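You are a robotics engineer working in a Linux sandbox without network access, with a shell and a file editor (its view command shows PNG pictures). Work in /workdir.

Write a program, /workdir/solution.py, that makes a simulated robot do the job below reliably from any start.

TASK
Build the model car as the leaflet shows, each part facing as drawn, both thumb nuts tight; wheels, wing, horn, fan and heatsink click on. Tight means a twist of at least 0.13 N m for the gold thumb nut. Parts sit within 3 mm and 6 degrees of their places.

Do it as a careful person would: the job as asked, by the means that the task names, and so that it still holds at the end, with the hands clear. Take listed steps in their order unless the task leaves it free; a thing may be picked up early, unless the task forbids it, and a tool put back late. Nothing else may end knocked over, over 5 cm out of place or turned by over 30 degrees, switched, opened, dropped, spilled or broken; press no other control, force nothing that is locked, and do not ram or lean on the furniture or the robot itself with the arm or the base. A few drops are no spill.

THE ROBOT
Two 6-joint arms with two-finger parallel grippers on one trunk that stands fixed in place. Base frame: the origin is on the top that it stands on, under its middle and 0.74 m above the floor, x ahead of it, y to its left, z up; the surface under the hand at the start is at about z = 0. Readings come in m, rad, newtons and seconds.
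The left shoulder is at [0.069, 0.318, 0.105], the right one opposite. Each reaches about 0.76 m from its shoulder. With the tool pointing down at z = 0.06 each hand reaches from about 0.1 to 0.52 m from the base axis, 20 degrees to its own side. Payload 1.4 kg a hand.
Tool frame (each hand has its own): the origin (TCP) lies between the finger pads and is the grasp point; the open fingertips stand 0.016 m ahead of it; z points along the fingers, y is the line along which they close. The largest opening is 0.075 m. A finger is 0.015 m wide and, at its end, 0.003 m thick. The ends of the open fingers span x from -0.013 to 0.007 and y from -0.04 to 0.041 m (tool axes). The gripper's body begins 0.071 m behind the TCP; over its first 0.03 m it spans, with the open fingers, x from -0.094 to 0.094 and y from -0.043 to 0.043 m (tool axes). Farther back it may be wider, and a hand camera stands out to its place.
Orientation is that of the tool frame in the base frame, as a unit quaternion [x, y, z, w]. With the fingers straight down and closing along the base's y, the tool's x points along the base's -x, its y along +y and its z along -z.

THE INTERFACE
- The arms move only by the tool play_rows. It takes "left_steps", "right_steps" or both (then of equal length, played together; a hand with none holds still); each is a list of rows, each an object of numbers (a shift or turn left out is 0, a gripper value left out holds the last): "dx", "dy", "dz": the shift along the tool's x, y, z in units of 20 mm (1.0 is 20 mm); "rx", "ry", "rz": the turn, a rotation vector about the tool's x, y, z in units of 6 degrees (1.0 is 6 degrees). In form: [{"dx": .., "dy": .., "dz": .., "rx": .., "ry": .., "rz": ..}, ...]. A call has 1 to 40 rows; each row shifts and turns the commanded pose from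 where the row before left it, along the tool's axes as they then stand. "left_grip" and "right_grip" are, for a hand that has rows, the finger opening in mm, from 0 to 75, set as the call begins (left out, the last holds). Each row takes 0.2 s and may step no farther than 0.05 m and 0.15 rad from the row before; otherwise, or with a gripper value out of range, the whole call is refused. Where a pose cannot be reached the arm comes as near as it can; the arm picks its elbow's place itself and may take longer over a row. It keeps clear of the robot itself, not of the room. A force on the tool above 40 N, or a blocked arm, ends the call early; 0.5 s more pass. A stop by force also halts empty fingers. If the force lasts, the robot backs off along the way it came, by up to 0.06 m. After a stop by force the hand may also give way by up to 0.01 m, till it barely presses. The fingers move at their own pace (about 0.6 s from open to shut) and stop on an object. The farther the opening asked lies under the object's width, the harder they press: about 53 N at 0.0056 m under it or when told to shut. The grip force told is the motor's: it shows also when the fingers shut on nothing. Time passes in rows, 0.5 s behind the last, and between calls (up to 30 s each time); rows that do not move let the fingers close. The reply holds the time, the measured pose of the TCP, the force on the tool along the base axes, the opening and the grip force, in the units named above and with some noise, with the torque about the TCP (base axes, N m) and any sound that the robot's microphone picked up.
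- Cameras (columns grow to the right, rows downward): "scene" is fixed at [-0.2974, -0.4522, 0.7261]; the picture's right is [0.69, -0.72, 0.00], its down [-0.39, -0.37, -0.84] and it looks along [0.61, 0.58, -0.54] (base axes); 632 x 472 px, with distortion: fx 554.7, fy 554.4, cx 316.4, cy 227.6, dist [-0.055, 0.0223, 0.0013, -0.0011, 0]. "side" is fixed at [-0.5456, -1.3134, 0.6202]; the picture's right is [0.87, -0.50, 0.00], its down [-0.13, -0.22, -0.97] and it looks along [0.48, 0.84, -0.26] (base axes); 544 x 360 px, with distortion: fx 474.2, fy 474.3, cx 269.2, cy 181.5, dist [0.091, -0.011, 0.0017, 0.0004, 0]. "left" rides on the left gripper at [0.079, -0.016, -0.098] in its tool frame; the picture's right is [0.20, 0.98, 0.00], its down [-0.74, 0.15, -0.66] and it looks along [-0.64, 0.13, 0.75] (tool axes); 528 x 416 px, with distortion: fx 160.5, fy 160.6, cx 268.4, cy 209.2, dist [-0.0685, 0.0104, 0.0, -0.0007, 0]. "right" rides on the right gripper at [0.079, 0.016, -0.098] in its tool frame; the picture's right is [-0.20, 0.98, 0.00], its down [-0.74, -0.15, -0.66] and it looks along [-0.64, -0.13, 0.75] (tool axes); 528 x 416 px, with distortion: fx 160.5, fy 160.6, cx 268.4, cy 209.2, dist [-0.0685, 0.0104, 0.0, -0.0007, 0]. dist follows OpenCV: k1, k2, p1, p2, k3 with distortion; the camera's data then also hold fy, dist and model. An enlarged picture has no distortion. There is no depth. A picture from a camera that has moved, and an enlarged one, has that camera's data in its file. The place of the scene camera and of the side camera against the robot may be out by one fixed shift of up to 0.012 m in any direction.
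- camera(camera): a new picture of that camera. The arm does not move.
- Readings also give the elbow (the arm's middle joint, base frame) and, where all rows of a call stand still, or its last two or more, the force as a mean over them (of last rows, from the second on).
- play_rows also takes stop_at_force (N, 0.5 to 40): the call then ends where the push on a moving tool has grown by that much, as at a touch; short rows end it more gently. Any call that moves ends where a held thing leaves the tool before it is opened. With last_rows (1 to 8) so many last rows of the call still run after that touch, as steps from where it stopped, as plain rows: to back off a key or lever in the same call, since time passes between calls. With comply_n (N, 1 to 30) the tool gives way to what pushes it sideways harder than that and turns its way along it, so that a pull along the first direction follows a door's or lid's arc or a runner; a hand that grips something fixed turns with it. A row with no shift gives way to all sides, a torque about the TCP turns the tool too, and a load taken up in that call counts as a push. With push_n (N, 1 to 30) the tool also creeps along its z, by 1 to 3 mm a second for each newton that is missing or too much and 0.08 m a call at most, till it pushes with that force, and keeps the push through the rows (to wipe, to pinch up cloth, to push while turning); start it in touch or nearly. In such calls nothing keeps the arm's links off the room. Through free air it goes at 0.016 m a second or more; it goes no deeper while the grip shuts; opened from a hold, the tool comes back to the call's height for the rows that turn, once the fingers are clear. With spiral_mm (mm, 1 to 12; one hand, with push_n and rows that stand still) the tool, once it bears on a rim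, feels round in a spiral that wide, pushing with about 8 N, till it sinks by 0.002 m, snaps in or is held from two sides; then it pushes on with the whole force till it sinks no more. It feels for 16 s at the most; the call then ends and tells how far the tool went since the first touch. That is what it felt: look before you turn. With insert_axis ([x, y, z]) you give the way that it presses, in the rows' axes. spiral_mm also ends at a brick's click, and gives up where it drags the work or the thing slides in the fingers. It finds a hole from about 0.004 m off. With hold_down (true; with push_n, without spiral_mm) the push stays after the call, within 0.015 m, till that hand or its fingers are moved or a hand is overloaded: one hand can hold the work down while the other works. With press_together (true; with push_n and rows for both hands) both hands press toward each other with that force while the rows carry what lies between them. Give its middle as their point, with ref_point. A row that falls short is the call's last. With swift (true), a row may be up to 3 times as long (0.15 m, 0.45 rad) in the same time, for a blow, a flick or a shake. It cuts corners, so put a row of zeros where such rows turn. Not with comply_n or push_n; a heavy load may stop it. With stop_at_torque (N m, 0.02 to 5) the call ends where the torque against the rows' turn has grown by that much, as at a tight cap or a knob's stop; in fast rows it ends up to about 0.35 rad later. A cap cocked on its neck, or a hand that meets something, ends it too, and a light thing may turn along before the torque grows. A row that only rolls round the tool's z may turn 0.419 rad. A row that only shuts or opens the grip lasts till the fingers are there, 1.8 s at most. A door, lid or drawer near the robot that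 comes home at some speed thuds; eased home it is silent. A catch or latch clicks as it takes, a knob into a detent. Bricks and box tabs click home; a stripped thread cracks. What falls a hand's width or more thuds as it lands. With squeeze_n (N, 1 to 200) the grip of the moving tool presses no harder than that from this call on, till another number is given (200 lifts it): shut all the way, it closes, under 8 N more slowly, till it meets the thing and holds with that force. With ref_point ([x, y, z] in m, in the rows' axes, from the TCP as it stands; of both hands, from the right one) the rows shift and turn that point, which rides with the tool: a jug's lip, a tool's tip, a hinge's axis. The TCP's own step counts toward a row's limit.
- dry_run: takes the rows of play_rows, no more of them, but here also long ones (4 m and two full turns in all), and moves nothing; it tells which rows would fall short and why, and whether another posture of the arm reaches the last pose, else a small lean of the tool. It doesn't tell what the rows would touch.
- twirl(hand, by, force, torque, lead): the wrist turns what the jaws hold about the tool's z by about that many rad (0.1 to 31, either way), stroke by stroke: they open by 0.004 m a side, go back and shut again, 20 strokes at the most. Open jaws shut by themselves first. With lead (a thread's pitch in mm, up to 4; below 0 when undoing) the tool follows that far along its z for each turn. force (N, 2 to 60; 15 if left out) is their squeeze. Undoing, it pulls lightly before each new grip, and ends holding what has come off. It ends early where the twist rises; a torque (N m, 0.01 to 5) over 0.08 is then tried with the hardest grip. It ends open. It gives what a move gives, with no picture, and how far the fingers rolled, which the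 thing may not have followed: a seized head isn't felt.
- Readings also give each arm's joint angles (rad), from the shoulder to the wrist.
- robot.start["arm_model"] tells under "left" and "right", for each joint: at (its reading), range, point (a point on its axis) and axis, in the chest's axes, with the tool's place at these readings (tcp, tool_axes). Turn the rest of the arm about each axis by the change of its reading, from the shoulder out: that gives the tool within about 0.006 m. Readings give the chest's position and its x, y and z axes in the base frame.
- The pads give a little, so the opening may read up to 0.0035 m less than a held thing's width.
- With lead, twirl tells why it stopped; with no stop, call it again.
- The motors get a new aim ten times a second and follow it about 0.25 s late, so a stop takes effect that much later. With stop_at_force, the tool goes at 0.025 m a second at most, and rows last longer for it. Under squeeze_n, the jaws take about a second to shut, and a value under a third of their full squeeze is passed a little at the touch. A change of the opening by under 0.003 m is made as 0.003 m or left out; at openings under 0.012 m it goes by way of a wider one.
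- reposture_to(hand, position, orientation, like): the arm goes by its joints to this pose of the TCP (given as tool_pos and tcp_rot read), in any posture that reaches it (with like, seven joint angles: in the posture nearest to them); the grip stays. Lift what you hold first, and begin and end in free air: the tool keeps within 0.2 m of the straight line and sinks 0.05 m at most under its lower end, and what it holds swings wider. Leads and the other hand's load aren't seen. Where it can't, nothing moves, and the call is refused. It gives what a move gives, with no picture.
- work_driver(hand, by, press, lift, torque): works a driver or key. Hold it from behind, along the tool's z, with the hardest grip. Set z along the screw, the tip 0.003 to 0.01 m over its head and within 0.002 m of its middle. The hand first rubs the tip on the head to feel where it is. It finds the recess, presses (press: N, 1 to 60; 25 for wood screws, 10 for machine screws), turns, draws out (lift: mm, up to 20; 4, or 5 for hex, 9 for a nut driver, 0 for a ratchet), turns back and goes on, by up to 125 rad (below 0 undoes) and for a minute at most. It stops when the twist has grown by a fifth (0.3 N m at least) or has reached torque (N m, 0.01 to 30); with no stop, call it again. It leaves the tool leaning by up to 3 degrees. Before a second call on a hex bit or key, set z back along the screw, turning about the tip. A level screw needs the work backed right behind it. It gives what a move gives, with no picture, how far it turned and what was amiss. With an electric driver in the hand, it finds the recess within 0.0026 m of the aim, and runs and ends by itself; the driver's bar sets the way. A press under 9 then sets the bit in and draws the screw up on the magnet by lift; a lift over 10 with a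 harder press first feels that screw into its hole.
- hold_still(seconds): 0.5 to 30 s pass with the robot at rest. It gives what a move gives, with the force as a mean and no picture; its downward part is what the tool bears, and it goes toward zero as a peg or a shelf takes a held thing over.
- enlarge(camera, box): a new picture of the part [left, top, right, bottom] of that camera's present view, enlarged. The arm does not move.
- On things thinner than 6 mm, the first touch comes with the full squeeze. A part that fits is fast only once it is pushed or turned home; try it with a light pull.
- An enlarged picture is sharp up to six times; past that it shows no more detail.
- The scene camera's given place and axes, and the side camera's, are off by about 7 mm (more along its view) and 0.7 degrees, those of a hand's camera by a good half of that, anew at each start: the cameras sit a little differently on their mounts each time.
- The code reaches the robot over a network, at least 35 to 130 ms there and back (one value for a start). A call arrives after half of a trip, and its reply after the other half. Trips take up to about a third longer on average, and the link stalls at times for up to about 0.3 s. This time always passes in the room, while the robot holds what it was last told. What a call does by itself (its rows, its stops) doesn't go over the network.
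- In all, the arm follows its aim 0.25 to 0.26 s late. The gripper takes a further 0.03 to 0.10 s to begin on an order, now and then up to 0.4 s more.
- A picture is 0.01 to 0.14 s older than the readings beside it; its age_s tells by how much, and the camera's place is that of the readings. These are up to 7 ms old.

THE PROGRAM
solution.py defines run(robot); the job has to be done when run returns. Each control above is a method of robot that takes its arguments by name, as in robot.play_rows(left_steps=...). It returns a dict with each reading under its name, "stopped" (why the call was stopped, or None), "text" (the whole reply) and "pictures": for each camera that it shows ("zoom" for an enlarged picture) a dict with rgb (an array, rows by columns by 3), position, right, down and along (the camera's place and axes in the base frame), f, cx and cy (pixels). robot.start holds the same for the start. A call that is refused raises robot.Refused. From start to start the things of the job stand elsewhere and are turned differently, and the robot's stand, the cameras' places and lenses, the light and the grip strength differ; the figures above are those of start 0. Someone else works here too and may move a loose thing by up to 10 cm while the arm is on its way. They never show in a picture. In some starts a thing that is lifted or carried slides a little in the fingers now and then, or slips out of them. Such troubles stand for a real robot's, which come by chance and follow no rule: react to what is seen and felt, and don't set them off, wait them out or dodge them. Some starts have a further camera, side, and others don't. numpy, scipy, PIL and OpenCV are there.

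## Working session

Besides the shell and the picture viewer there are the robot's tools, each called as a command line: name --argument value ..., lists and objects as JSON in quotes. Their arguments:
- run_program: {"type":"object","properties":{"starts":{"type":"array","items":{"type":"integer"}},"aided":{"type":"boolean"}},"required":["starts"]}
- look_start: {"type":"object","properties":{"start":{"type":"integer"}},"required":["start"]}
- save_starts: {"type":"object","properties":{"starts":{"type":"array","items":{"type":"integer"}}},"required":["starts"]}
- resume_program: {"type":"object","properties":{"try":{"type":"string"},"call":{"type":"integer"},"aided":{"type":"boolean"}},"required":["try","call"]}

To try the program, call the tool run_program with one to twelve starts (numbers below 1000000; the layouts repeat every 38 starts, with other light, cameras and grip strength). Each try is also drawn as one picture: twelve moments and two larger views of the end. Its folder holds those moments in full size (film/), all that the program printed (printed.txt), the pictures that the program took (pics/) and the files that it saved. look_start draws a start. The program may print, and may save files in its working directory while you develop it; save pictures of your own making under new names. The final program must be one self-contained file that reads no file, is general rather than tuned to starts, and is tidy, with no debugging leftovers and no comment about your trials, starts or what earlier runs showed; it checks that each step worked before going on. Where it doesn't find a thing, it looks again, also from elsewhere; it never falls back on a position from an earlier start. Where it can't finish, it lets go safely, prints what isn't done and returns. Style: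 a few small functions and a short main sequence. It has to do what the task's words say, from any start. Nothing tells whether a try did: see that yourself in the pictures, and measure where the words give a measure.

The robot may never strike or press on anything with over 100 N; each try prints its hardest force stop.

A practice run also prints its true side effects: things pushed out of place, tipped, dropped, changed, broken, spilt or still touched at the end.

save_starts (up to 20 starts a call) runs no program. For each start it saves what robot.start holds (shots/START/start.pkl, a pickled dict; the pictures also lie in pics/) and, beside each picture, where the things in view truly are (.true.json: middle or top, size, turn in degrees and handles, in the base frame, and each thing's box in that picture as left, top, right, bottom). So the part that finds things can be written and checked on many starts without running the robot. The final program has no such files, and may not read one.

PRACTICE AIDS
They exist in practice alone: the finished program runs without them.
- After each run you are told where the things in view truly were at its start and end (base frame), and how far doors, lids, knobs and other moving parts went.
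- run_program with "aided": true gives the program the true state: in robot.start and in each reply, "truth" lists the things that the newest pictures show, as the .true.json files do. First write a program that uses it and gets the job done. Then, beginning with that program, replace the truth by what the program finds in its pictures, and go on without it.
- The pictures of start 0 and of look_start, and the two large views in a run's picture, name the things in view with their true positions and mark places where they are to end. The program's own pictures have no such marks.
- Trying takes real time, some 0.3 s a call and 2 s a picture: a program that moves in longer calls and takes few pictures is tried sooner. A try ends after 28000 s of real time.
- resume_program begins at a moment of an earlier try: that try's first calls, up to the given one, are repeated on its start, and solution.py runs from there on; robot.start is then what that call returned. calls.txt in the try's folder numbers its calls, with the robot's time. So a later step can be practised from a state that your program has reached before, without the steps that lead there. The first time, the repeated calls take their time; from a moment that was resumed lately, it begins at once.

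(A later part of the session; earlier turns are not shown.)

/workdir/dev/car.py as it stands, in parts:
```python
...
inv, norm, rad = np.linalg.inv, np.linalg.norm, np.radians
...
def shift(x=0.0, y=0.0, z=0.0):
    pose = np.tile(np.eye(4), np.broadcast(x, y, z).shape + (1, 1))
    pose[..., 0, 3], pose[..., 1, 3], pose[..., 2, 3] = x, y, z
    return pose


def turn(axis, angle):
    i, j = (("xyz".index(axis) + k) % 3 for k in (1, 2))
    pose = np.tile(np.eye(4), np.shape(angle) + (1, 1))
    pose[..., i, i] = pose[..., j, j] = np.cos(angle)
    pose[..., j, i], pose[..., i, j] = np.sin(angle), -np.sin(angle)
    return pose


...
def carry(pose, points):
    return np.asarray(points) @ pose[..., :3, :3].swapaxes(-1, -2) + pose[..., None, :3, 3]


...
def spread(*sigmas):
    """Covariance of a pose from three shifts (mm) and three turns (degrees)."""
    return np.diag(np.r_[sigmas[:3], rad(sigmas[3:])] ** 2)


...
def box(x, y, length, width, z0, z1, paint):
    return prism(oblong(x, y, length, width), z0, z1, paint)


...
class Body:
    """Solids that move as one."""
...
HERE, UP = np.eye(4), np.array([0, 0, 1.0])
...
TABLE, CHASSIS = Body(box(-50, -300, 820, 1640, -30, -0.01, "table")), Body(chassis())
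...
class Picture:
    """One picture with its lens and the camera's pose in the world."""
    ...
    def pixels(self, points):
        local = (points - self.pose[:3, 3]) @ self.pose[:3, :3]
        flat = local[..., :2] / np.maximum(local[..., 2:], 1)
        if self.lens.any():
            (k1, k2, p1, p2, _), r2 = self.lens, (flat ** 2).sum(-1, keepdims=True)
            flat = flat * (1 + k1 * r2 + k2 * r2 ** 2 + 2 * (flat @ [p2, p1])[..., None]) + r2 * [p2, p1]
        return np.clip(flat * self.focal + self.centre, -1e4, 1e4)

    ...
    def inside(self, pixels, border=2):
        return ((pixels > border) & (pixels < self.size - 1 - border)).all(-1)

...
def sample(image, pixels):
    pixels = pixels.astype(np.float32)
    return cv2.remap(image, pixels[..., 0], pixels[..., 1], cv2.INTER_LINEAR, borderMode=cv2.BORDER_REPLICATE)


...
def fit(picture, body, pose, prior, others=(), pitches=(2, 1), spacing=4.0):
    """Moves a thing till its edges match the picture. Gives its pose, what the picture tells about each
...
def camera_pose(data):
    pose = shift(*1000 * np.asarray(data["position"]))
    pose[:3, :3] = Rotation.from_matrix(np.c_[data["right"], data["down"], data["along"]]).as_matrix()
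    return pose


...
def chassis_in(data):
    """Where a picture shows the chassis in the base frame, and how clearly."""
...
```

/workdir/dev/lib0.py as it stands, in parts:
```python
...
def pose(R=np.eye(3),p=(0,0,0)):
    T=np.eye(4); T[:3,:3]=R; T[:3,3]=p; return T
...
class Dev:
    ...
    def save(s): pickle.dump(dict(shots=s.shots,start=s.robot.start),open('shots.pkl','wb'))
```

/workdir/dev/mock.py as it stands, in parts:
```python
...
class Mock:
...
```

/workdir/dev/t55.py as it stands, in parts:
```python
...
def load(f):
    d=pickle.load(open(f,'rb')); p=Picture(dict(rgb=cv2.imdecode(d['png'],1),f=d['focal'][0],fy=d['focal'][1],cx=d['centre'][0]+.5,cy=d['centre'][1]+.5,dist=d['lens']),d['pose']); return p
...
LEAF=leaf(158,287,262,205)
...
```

View /tmp/l0.png

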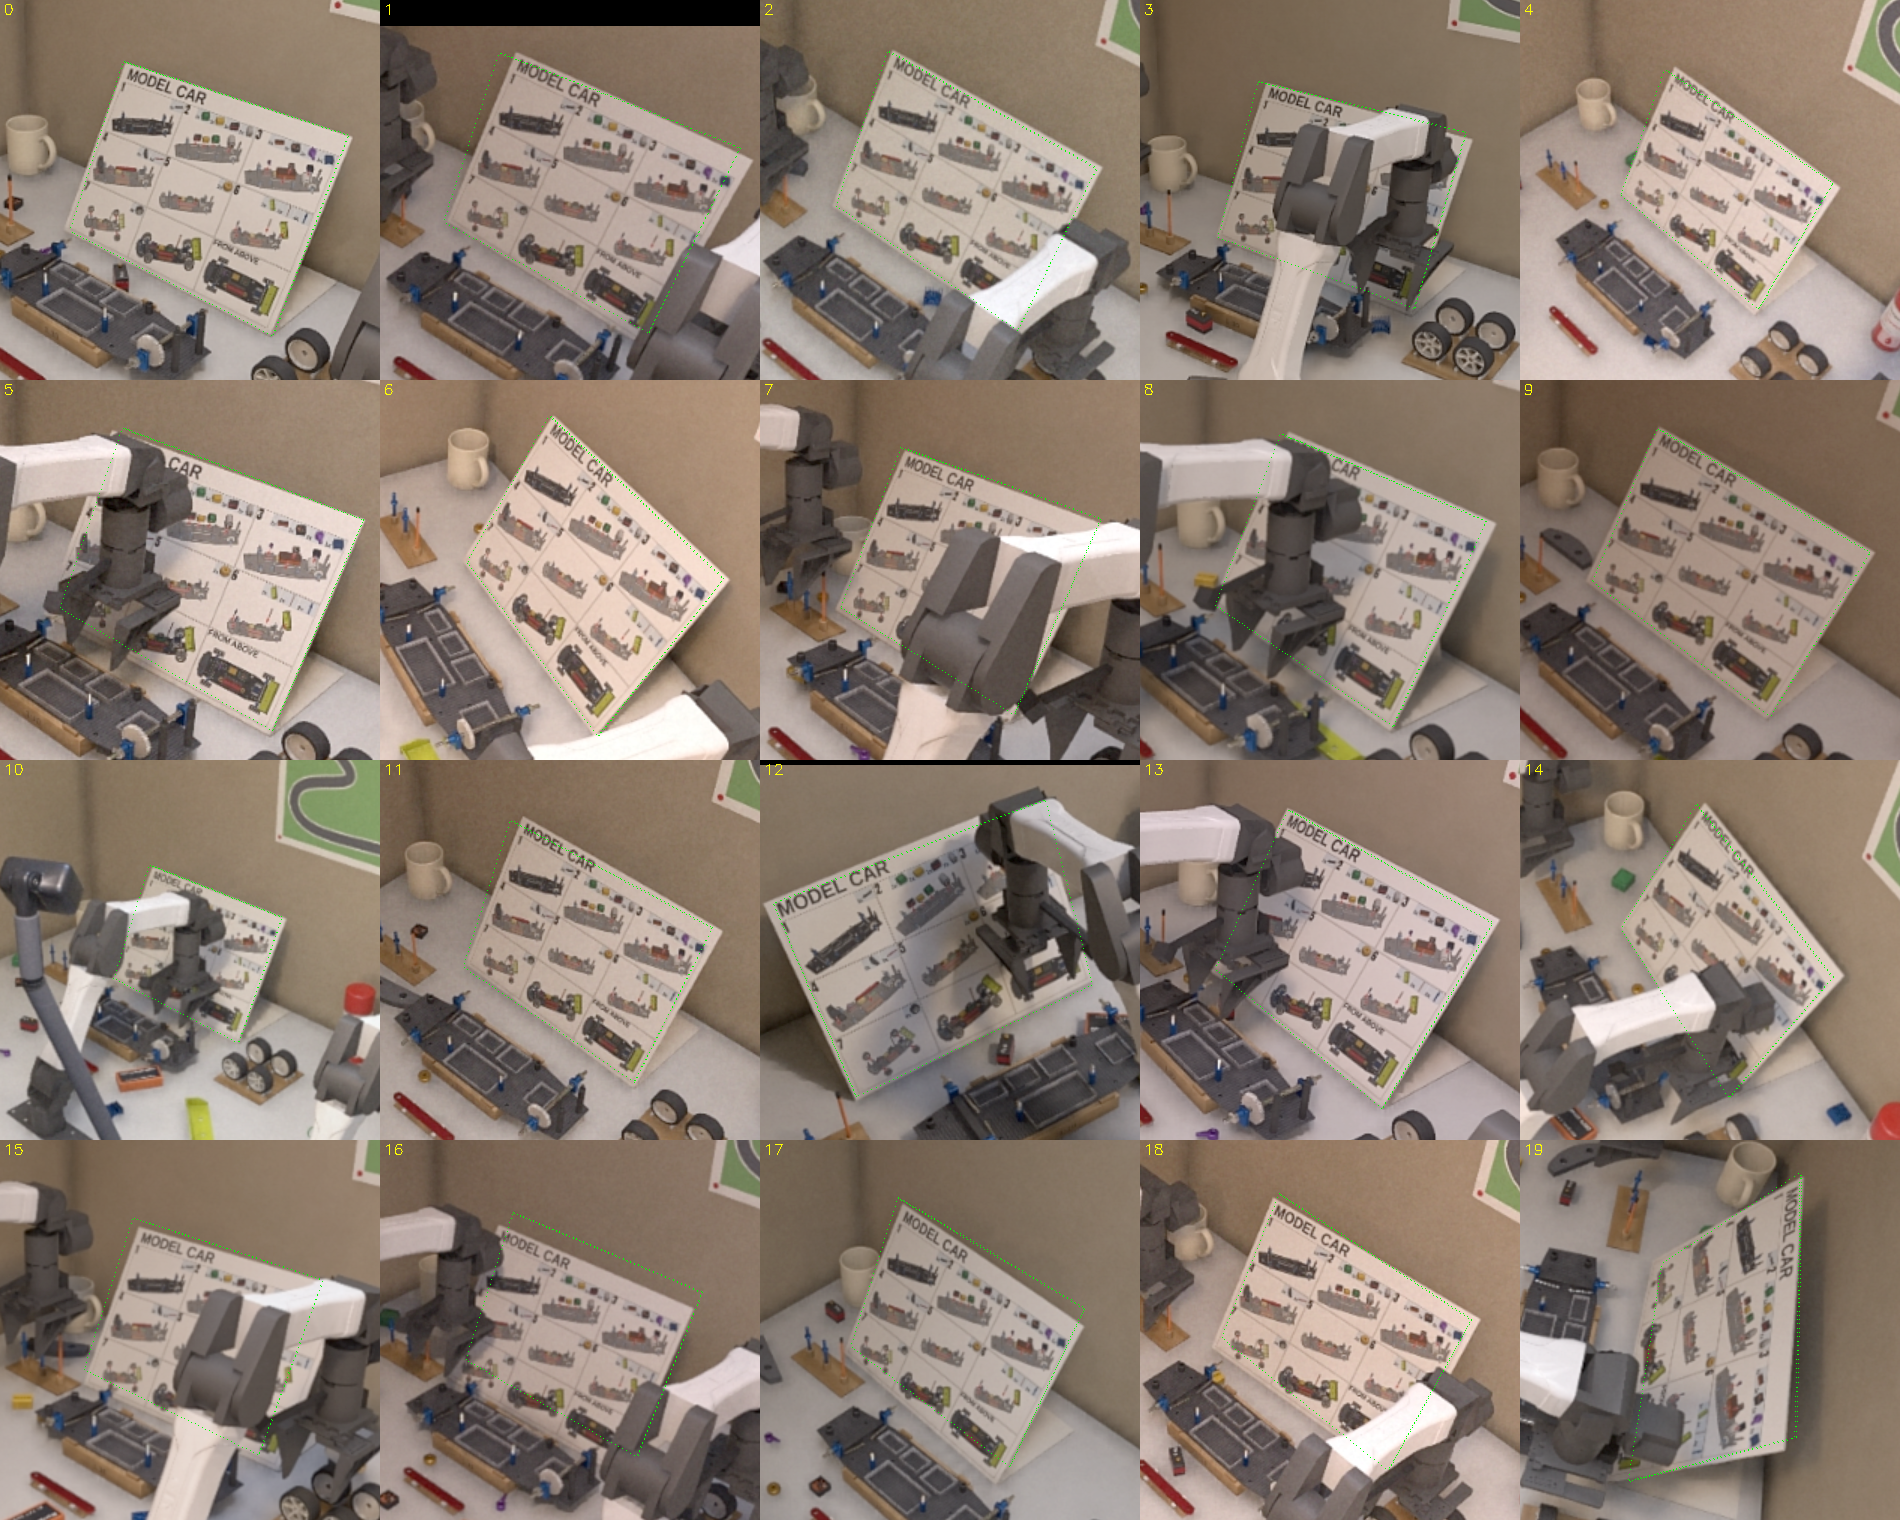

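View /tmp/l20.png

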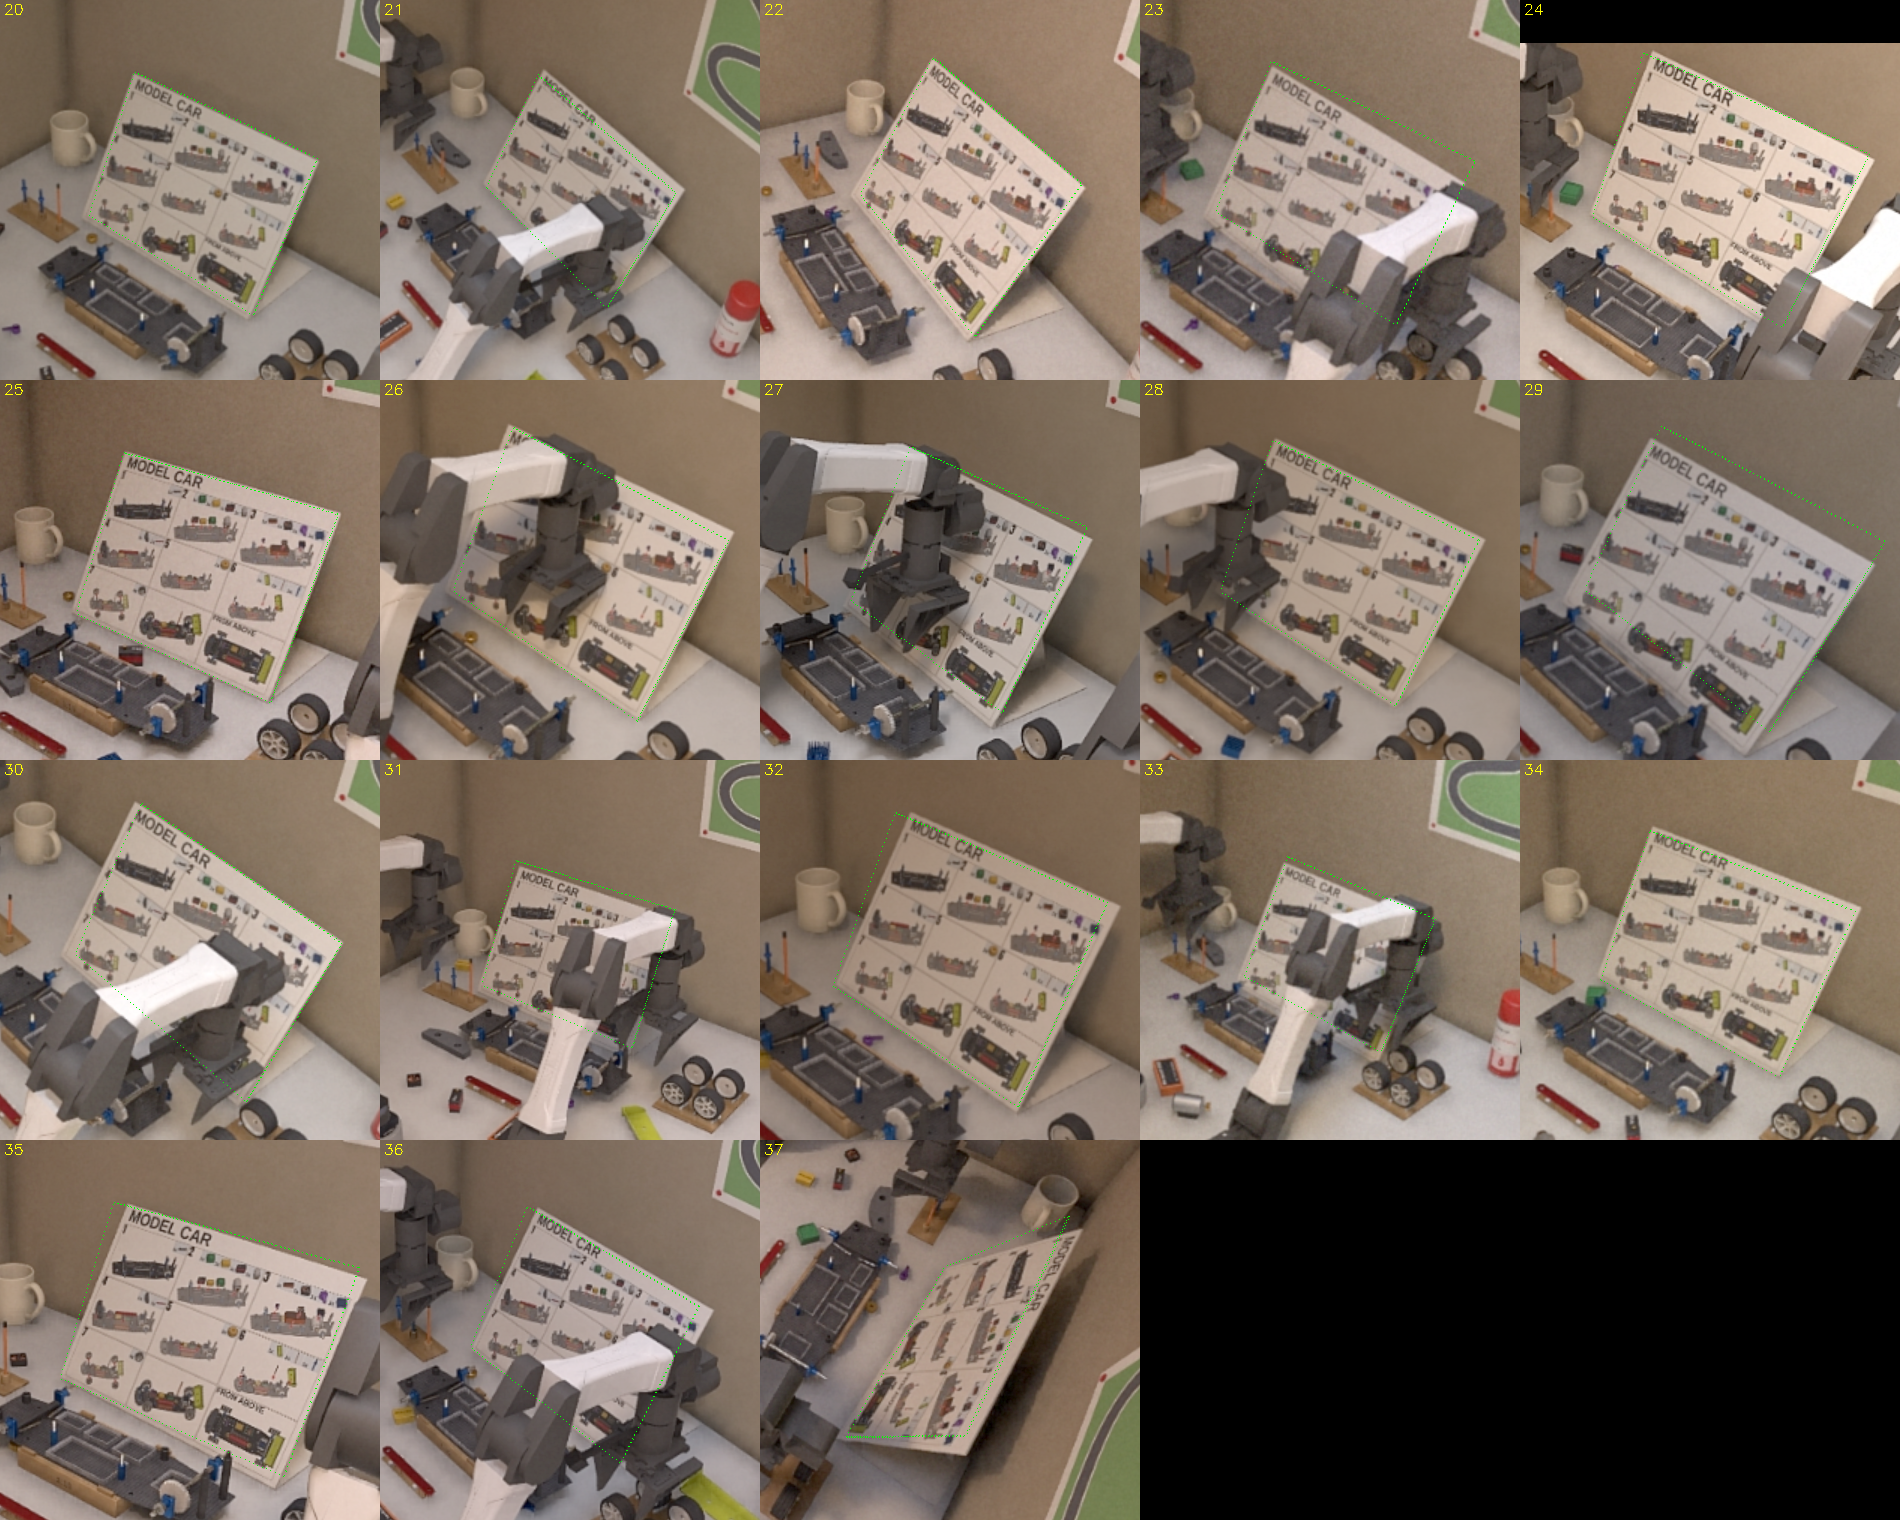

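```bash
cd /workdir/dev; export OMP_NUM_THREADS=1; cat t55.py | head -20; sed -n 1,175p src/40_vision.py
```

```text
from devrun import *
import glob
def load(f):
    d=pickle.load(open(f,'rb')); p=Picture(dict(rgb=cv2.imdecode(d['png'],1),f=d['focal'][0],fy=d['focal'][1],cx=d['centre'][0]+.5,cy=d['centre'][1]+.5,dist=d['lens']),d['pose']); return p
def leaf(x0,x1,h,w): return Body([Solid(np.array([(x0,-w,0),(x0,w,0),(x0+1,w,0),(x0+1,-w,0.)]),np.array([(x1,-w,h),(x1,w,h),(x1+1,w,h),(x1+1,-w,h+0.)]),'any')])
LEAF=leaf(158,287,262,205)
if __name__=='__main__':
  for r in sys.argv[1:]:
    d=glob.glob(f'/workdir/runs/{r}')[0]; out=[]; ims=[]
    for f in sorted(glob.glob(d+'/v*_wide.pkl'))[:8]:
        p=load(f); ot=[(TABLE,HERE),(CHASSIS,HERE)]
        if p.inside(p.pixels(LEAF.corners[[0,1,4,5]])).sum()<2: continue
        fits=[fit(p,LEAF,shift(0,y),spread(4,20,2,.3,.3,1),ot,(3,2,1)) for y in range(-40,161,25)]
        q,told,s=max(fits,key=lambda f:f[2]); 
        if s>.5: out.append(np.r_[s,step_of(q)*DEG,1/np.sqrt(told[1,1]+1e-9)])
        im=np.ascontiguousarray(p.rgb[...,::-1])
        for u in Outline(p,LEAF,q,ot,4).pixels: cv2.circle(im,tuple(u.round().astype(int)),1,(0,255,0))
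        ims.append(im)
    print(r); print(np.array(out)[:4],flush=True)
    if len(ims)>1: cv2.imwrite(f'/tmp/w{r[-3:]}.png',np.concatenate(ims[:2],1))
# ---------------------------------------------------------------- pictures

GAMMA = 1.6


def logarithm(tones):
    return np.log(tones ** (1 / GAMMA) + 15)


class Picture:
    """One picture with its lens and the camera's pose in the world."""

    def __init__(self, data, pose):
        self.pose, self.lens = pose, np.array(data.get("dist", np.zeros(5)), float)
        self.focal = np.array([data["f"], data.get("fy", data["f"])])
        self.centre = np.array([data["cx"], data["cy"]]) - 0.5
        self.rgb, self.size, self.blurred = data["rgb"], np.array(data["rgb"].shape[1::-1]), (None, None)

    def pixels(self, points):
        local = (points - self.pose[:3, 3]) @ self.pose[:3, :3]
        flat = local[..., :2] / np.maximum(local[..., 2:], 1)
        if self.lens.any():
            (k1, k2, p1, p2, _), r2 = self.lens, (flat ** 2).sum(-1, keepdims=True)
            flat = flat * (1 + k1 * r2 + k2 * r2 ** 2 + 2 * (flat @ [p2, p1])[..., None]) + r2 * [p2, p1]
        return np.clip(flat * self.focal + self.centre, -1e4, 1e4)

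    def rays(self, pixels):
        matrix = np.r_[np.c_[np.diag(self.focal), self.centre], [[0, 0, 1]]]
        flat = cv2.undistortPointsIter(np.reshape(pixels, (-1, 1, 2)).astype(float), matrix, self.lens, None, None,
                                       (cv2.TERM_CRITERIA_COUNT, 20, 0))[:, 0]
        return np.c_[flat, np.ones(len(flat))] @ self.pose[:3, :3].T

    def on_level(self, pixels, height):
        rays = self.rays(pixels)
        return self.pose[:3, 3] + rays * (height - self.pose[2, 3]) / np.minimum(rays[:, 2:], -1e-3)

    def inside(self, pixels, border=2):
        return ((pixels > border) & (pixels < self.size - 1 - border)).all(-1)

    def tones(self, blur=0.6):
        if self.blurred[0] != blur:
            self.blurred = blur, cv2.GaussianBlur(self.rgb.astype(np.float32) ** GAMMA, (0, 0), blur)
        return self.blurred[1]


def sample(image, pixels):
    pixels = pixels.astype(np.float32)
    return cv2.remap(image, pixels[..., 0], pixels[..., 1], cv2.INTER_LINEAR, borderMode=cv2.BORDER_REPLICATE)


def edge_points(body, eye, spacing):
    """Points and tangents, in the body's frame, along the edges that face the eye; and how far a fillet sets each back."""
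    ends, insets = [], []
    for solid in body.solids:
        facing = (solid.normals @ eye > solid.levels)[solid.sides]
        brink = facing[:, 0] != facing[:, 1]
        shown = np.where(solid.smooth, brink, facing.any(1))
        ends.append(solid.ends[shown])
        insets.append(np.zeros((shown.sum(), 3)))
        if solid.fillet:
            corner = solid.normals[solid.sides[shown]].sum(1)
            aside = np.cross(*(ends[-1] - eye).swapaxes(0, 1))
            out = np.where(brink[shown, None], aside * (aside * corner).sum(1, keepdims=True), corner)
            insets[-1] = solid.fillet * (unit(out) - 2 * corner / (corner ** 2).sum(1, keepdims=True))
    ends, insets = np.concatenate(ends), np.concatenate(insets)
    spans = ends[:, 1] - ends[:, 0]
    marks = np.r_[0, np.cumsum(norm(spans, axis=1) / norm(ends.mean(1) - eye, axis=1))]
    places = np.arange(spacing / 2, marks[-1], spacing)
    k = np.searchsorted(marks, places) - 1
    return ends[k, 0] + spans[k] * ((places - marks[k]) / np.diff(marks)[k])[:, None], unit(spans[k]), insets[k]


class Outline:
    """The edges that a thing at some pose should show in a picture, and the change of colour across each."""

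    def __init__(self, picture, body, pose, others=(), spacing=4.0):
        eye = picture.pose[:3, 3]
        local, tangents, insets = edge_points(body, carry(inv(pose), [eye])[0], spacing / picture.focal[0])
        keep = picture.inside(picture.pixels(carry(pose, local)), 4)
        local, tangents, insets = local[keep], tangents[keep] @ pose[:3, :3].T, insets[keep]
        rays = carry(pose, local) - eye
        aside = unit(np.cross(rays, tangents)) * norm(rays, axis=1)[:, None] / picture.focal[0]
        scene = [(body, pose), *others]
        reach, paints, normals = (np.split(part, 3) for part in cast(scene, eye, np.r_[rays, rays + aside, rays - aside]))
        change = contrast(paints[1], paints[2])
        alike = ((normals[1] * normals[2]).sum(1) > 0.8) & (paints[1] == paints[2])
        keep = (reach[0] > 1 - 0.4 / norm(rays, axis=1)) & ~alike
        keep &= (np.minimum(reach[1], reach[2]) > 1 - 12 / norm(rays, axis=1)) & (paints[1] != "skip") & (paints[2] != "skip")
        self.picture, self.local, self.change = picture, (local + insets)[keep], change[keep]
        points, plain = carry(pose, self.local), ~self.change.any(1)
        self.pixels, self.counts = picture.pixels(points), np.where(plain, min(1, 0.6 * (~plain).sum() / (plain.sum() + 1) + 0.1), 1)
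        along = unit(picture.pixels(points + 0.1 * tangents[keep]) - self.pixels)[:, ::-1] * (1, -1)
        self.normals = along * np.sign(((picture.pixels(points + aside[keep]) - self.pixels) * along).sum(1))[:, None]

    def offsets(self, pose):
        """How far each edge lies from its first place, across itself, with the thing at that pose."""
        return ((self.picture.pixels(carry(pose, self.local)) - self.pixels) * self.normals).sum(-1)

    def peaks(self, pitch, half=9):
        """Where across each edge, in steps of so many pixels, the picture has one like it, and how clearly."""
        places = np.arange(-half - 1, half + 2) * pitch
        lines = self.pixels[:, None] + self.normals[:, None] * places[:, None]
        tones, side = self.picture.tones(0.6 * pitch), self.normals[:, None, ::-1] * (pitch, -pitch)
        tones = sum(sample(tones, lines + k * side) for k in (-1, 0, 1)) / 3
        slope = logarithm(tones[:, 2:]) - logarithm(tones[:, :-2])
        strength, steep = self.strength(slope) * self.picture.inside(lines[:, 1:-1], 1), norm(tones[:, 2:] - tones[:, :-2], axis=2)
        before, here, after = steep[:, :-2], steep[:, 1:-1], steep[:, 2:]
        top = (here > before) & (here >= after)
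        nudge = np.where(top, (after - before) / (2 * (2 * here - before - after) + 1e-9), 0)
        return places[2:-2] + nudge * pitch, top * clearness(strength[:, 1:-1])

    def strength(self, slope):
        expected = np.maximum(np.einsum("nsc,nc->ns", slope, self.change), 0)
        return np.where(self.change.any(1)[:, None], expected, 0.6 * norm(slope, axis=2))


def clearness(strength):
    return strength ** 2 / (strength ** 2 + 0.15 ** 2)


def contrast(paints, other_paints):
    """The direction in which the colour changes between paints; zero where it can't be told."""
    names, index = np.unique(np.r_[paints, other_paints], return_inverse=True)
    first, second = np.split(np.log(np.array([PAINTS[name] for name in names], float).reshape(-1, 3) + 15)[index], 2)
    light = (first - second).mean(1, keepdims=True)
    change = np.nan_to_num(first - second - np.clip(light, -0.5, 0.5))
    return unit(change) * (norm(change, axis=1, keepdims=True) > 0.2)


def fit(picture, body, pose, prior, others=(), pitches=(2, 1), spacing=4.0):
    """Moves a thing till its edges match the picture. Gives its pose, what the picture tells about each
    small motion in its own frame, and the share of edges that were found."""
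    guess, trust, told, share = pose, inv(prior), np.zeros((6, 6)), 0.0
    probes = np.diag([0.1] * 3 + [0.001] * 3)
    for pitch in pitches:
        outline = Outline(picture, body, pose, others, spacing * max(1, pitch / 2))
        if len(outline.local) < 12:
            return guess, np.zeros((6, 6)), 0.0
        places, weights = outline.peaks(pitch)
        slopes = (outline.offsets(pose @ motion(probes)) / probes.diagonal()[:, None]).T
        noise = max(1, outline.counts.sum() / 25) * (0.5 * pitch) ** 2
        for width in pitch * np.array([4, 3, 3, 2, 2, 1.5, 1.5, 1, 1, 0.8, 0.8]):
            misses = places - outline.offsets(pose)[:, None]
            votes = weights * np.exp(-0.5 * (misses / width) ** 2)
            votes *= outline.counts[:, None] / (votes.sum(1, keepdims=True) + 0.15)
            told = slopes.T @ (slopes * votes.sum(1, keepdims=True)) / noise
            pull = slopes.T @ (votes * misses).sum(1) / noise - trust @ step_of(inv(guess) @ pose)
            pose = pose @ motion(np.linalg.solve(told + trust, pull))
        share = np.average((weights * (np.abs(misses) < 1.2 * pitch)).max(1), weights=outline.counts)
    return pose, told, share


def search(picture, body, poses, radius, others=()):
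    """Slides a thing level, by up to that radius, from each of these poses to where its edges match best."""
    eye, middle = picture.pose[:3, 3], body.middle
    ray = carry(poses[0], [middle])[0] - eye
    scale = picture.focal[0] / max(ray @ picture.pose[:3, 2], 0.6 * norm(ray))
    pitch = np.clip(scale * max(radius / 12, np.median(body.high - body.low) / 25), 1, 24)
    tones = cv2.resize(logarithm(picture.tones(0.7 * pitch)), None, fx=1 / pitch, fy=1 / pitch, interpolation=cv2.INTER_AREA)
    slopes = np.pad(np.gradient(2 * tones, axis=(1, 0)), ((0, 0), (16, 16), (16, 16), (0, 0)))
    half = min(14, int(radius * scale / pitch) + 1)
    steps = np.array(list(itertools.product(range(-half, half + 1), repeat=2)))
    found = []
    for pose in poses:
        outline = Outline(picture, body, pose, others, 2.5 * pitch)
        if len(outline.local) >= 12:
            u, v = ((outline.pixels[:, None] + 0.5) // pitch + steps + 16).astype(int).transpose(2, 0, 1)
            slope = slopes[0, v, u] * outline.normals[:, :1, None] + slopes[1, v, u] * outline.normals[:, 1:, None]
            scores = np.average(clearness(outline.strength(slope)), 0, outline.counts)
            point = carry(pose, [middle])
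            there = picture.on_level(picture.pixels(point) + pitch * steps[scores.argmax()], point[0, 2])
            found.append((scores.max(), shift(*(there - point)[0]) @ pose))
    return sorted(found, key=lambda entry: -entry[0])
```

```bash
cd /workdir/dev; export OMP_NUM_THREADS=1; cat > t62.py <<'E'
from t55 import *
from mock import Mock
def plane(tilt=26.0,x0=158): return shift(x0)@turn('y',rad(tilt))@np.array([[0,0,-1,0],[-1,0,0,0],[0,1,0,0],[0,0,0,1.]])
U,V=np.meshgrid(np.arange(-260,260,1.),np.arange(340,-40,-1.))
G=np.stack([U,V,0*U],-1)
def rect(p,pose):
    px=p.pixels(carry(pose,G.reshape(-1,3))).reshape(*U.shape,2)
    im=sample(p.rgb,px)*p.inside(px)[...,None]
    im=(255*(im[...,::-1]/255)**.7).astype(np.uint8).copy()
    cv2.rectangle(im,(50,43),(470,340),(0,255,0),1); return im
if __name__=='__main__':
  ims=[]
  for r in sys.argv[1:]:
    d=glob.glob(f'/workdir/runs/{r}')[0]; c=[]
    for f in sorted(glob.glob(d+'/v*_wide.pkl'))[:30]:
        p=load(f); pts=carry(plane(),G[::20,::20].reshape(-1,3))
        c.append((p.inside(p.pixels(pts)).mean()-norm(p.pose[:3,3]-(220,0,130))/2000,f))
    for _,f in sorted(c)[::-1][:3]: p=load(f); ims.append(rect(p,plane())); print(f[-28:],p.pose[:3,3])
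  cv2.imwrite('/tmp/a.png',np.concatenate([np.concatenate(ims[i:i+3],1) for i in range(0,len(ims),3)]))
E
python3 t62.py 054_start253 054_start257 054_start262
```

```text
s/054_start253/v026_wide.pkl [-73.29 367.66 132.25]
s/054_start253/v038_wide.pkl [-246.48  173.36  187.33]
s/054_start253/v020_wide.pkl [ -74.1  -412.18  172.77]
s/054_start257/v142_wide.pkl [  -6.21 -106.84  101.64]
s/054_start257/v128_wide.pkl [ -20.06 -179.98  154.86]
s/054_start257/v049_wide.pkl [ 51.73 241.87 210.5 ]
s/054_start262/v050_wide.pkl [-71.44 242.61 125.89]
s/054_start262/v045_wide.pkl [  83.95 -353.37  151.  ]
s/054_start262/v060_wide.pkl [-251.48 -267.4   114.77]
```

View /tmp/a.png

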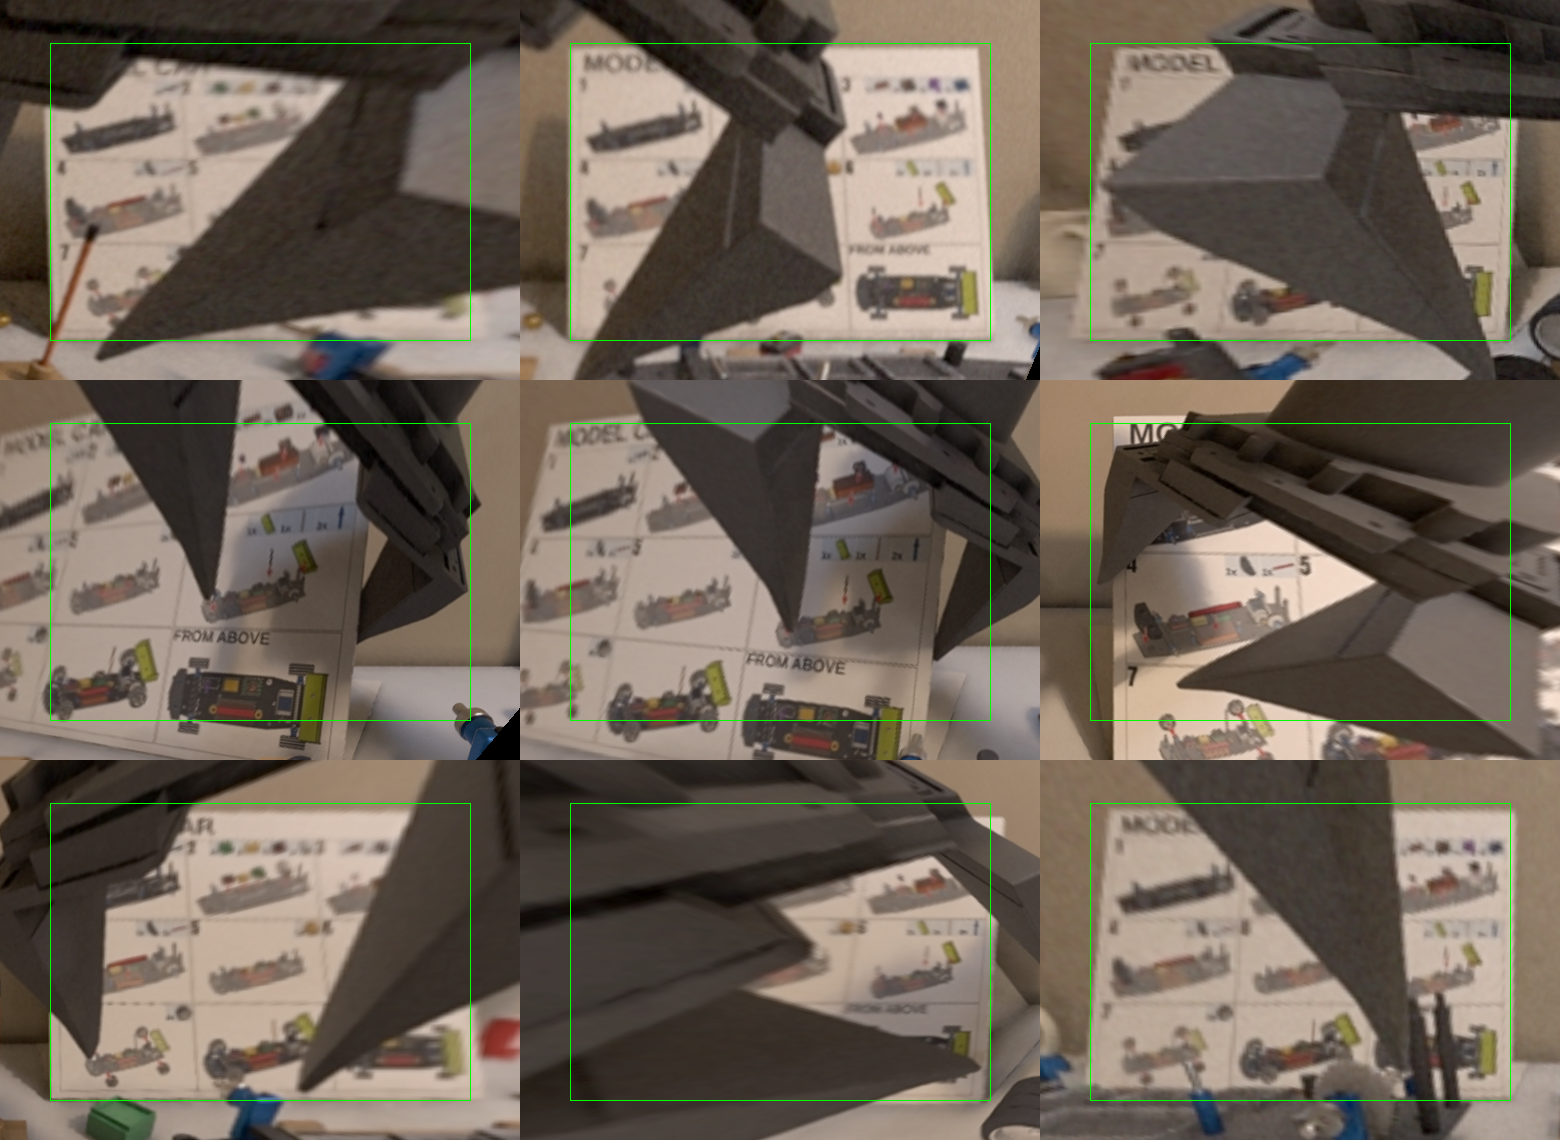

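```bash
cd /workdir/dev; export OMP_NUM_THREADS=1; cat > t63.py <<'E'
from t55 import *
from mock import Mock
from scipy.optimize import minimize
AX=np.array([[0,0,-1,0],[-1,0,0,0],[0,1,0,0],[0,0,0,1.]])
def plane(x,y,yaw,tilt,z=0): return shift(x,y,z)@turn('z',rad(yaw))@turn('y',rad(tilt))@AX
PLATE_=Body(box(0,148.5,420,297,-1,0,'white'))
U,V=np.meshgrid(np.arange(-209.5,210,1.),np.arange(296.5,0,-1.)); G=np.stack([U,V,0*U],-1)
acc=[]
for k in 0,20,25,9,34:
    m=Mock(k); d=m.start['pictures']['scene']; share,pose=chassis_in(d); p=Picture(d,inv(pose)@camera_pose(d))
    from real import LEAF as LF
    ot=[(TABLE,HERE),(CHASSIS,HERE),(Body(box(403,0,100,2400,0,900,'deck')),HERE)]
    q,_,s=max((fit(p,PLATE_,plane(x,LF[k]+dy,0,t),spread(20,20,20,3,3,3),ot,(3,2,1,1),2) for x in (145,155,165) for t in (26,30) for dy in (-8,0,8)),key=lambda f:f[2])
    print(k,round(s,2),q[:3,3],np.degrees(np.arcsin(q[0,1])),np.degrees(np.arcsin(q[0,0])))
    im=sample(p.rgb,p.pixels(carry(q,G.reshape(-1,3))).reshape(*U.shape,2)).astype(np.float32); acc.append(im/np.percentile(im,85,axis=(0,1)))
T=np.median(acc,0); np.save('/tmp/T.npy',T)
cv2.imwrite('/tmp/a.png',np.clip(230*np.concatenate([np.concatenate(acc[:3],1),np.concatenate(acc[3:]+[T],1)])[...,::-1],0,255))
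E
python3 t63.py
```

```text
0 0.93 [152.    -3.97   1.48] 30.30477324397987 -0.08286131935769611
20 0.85 [139.53  47.15   3.99] 30.187808396366325 -0.30061433708489277
25 0.89 [151.12   0.83   5.42] 29.892788231950632 -0.24871993092181435
9 0.83 [142.57  -9.     9.26] 30.866741578282998 -0.4010793097159548
34 0.81 [145.11  -5.13  14.78] 29.983112555076573 -0.7524628838435942[ WARN:0@17.526] global loadsave.cpp:1063 imwrite_ Unsupported depth image for selected encoder is fallbacked to CV_8U.
```

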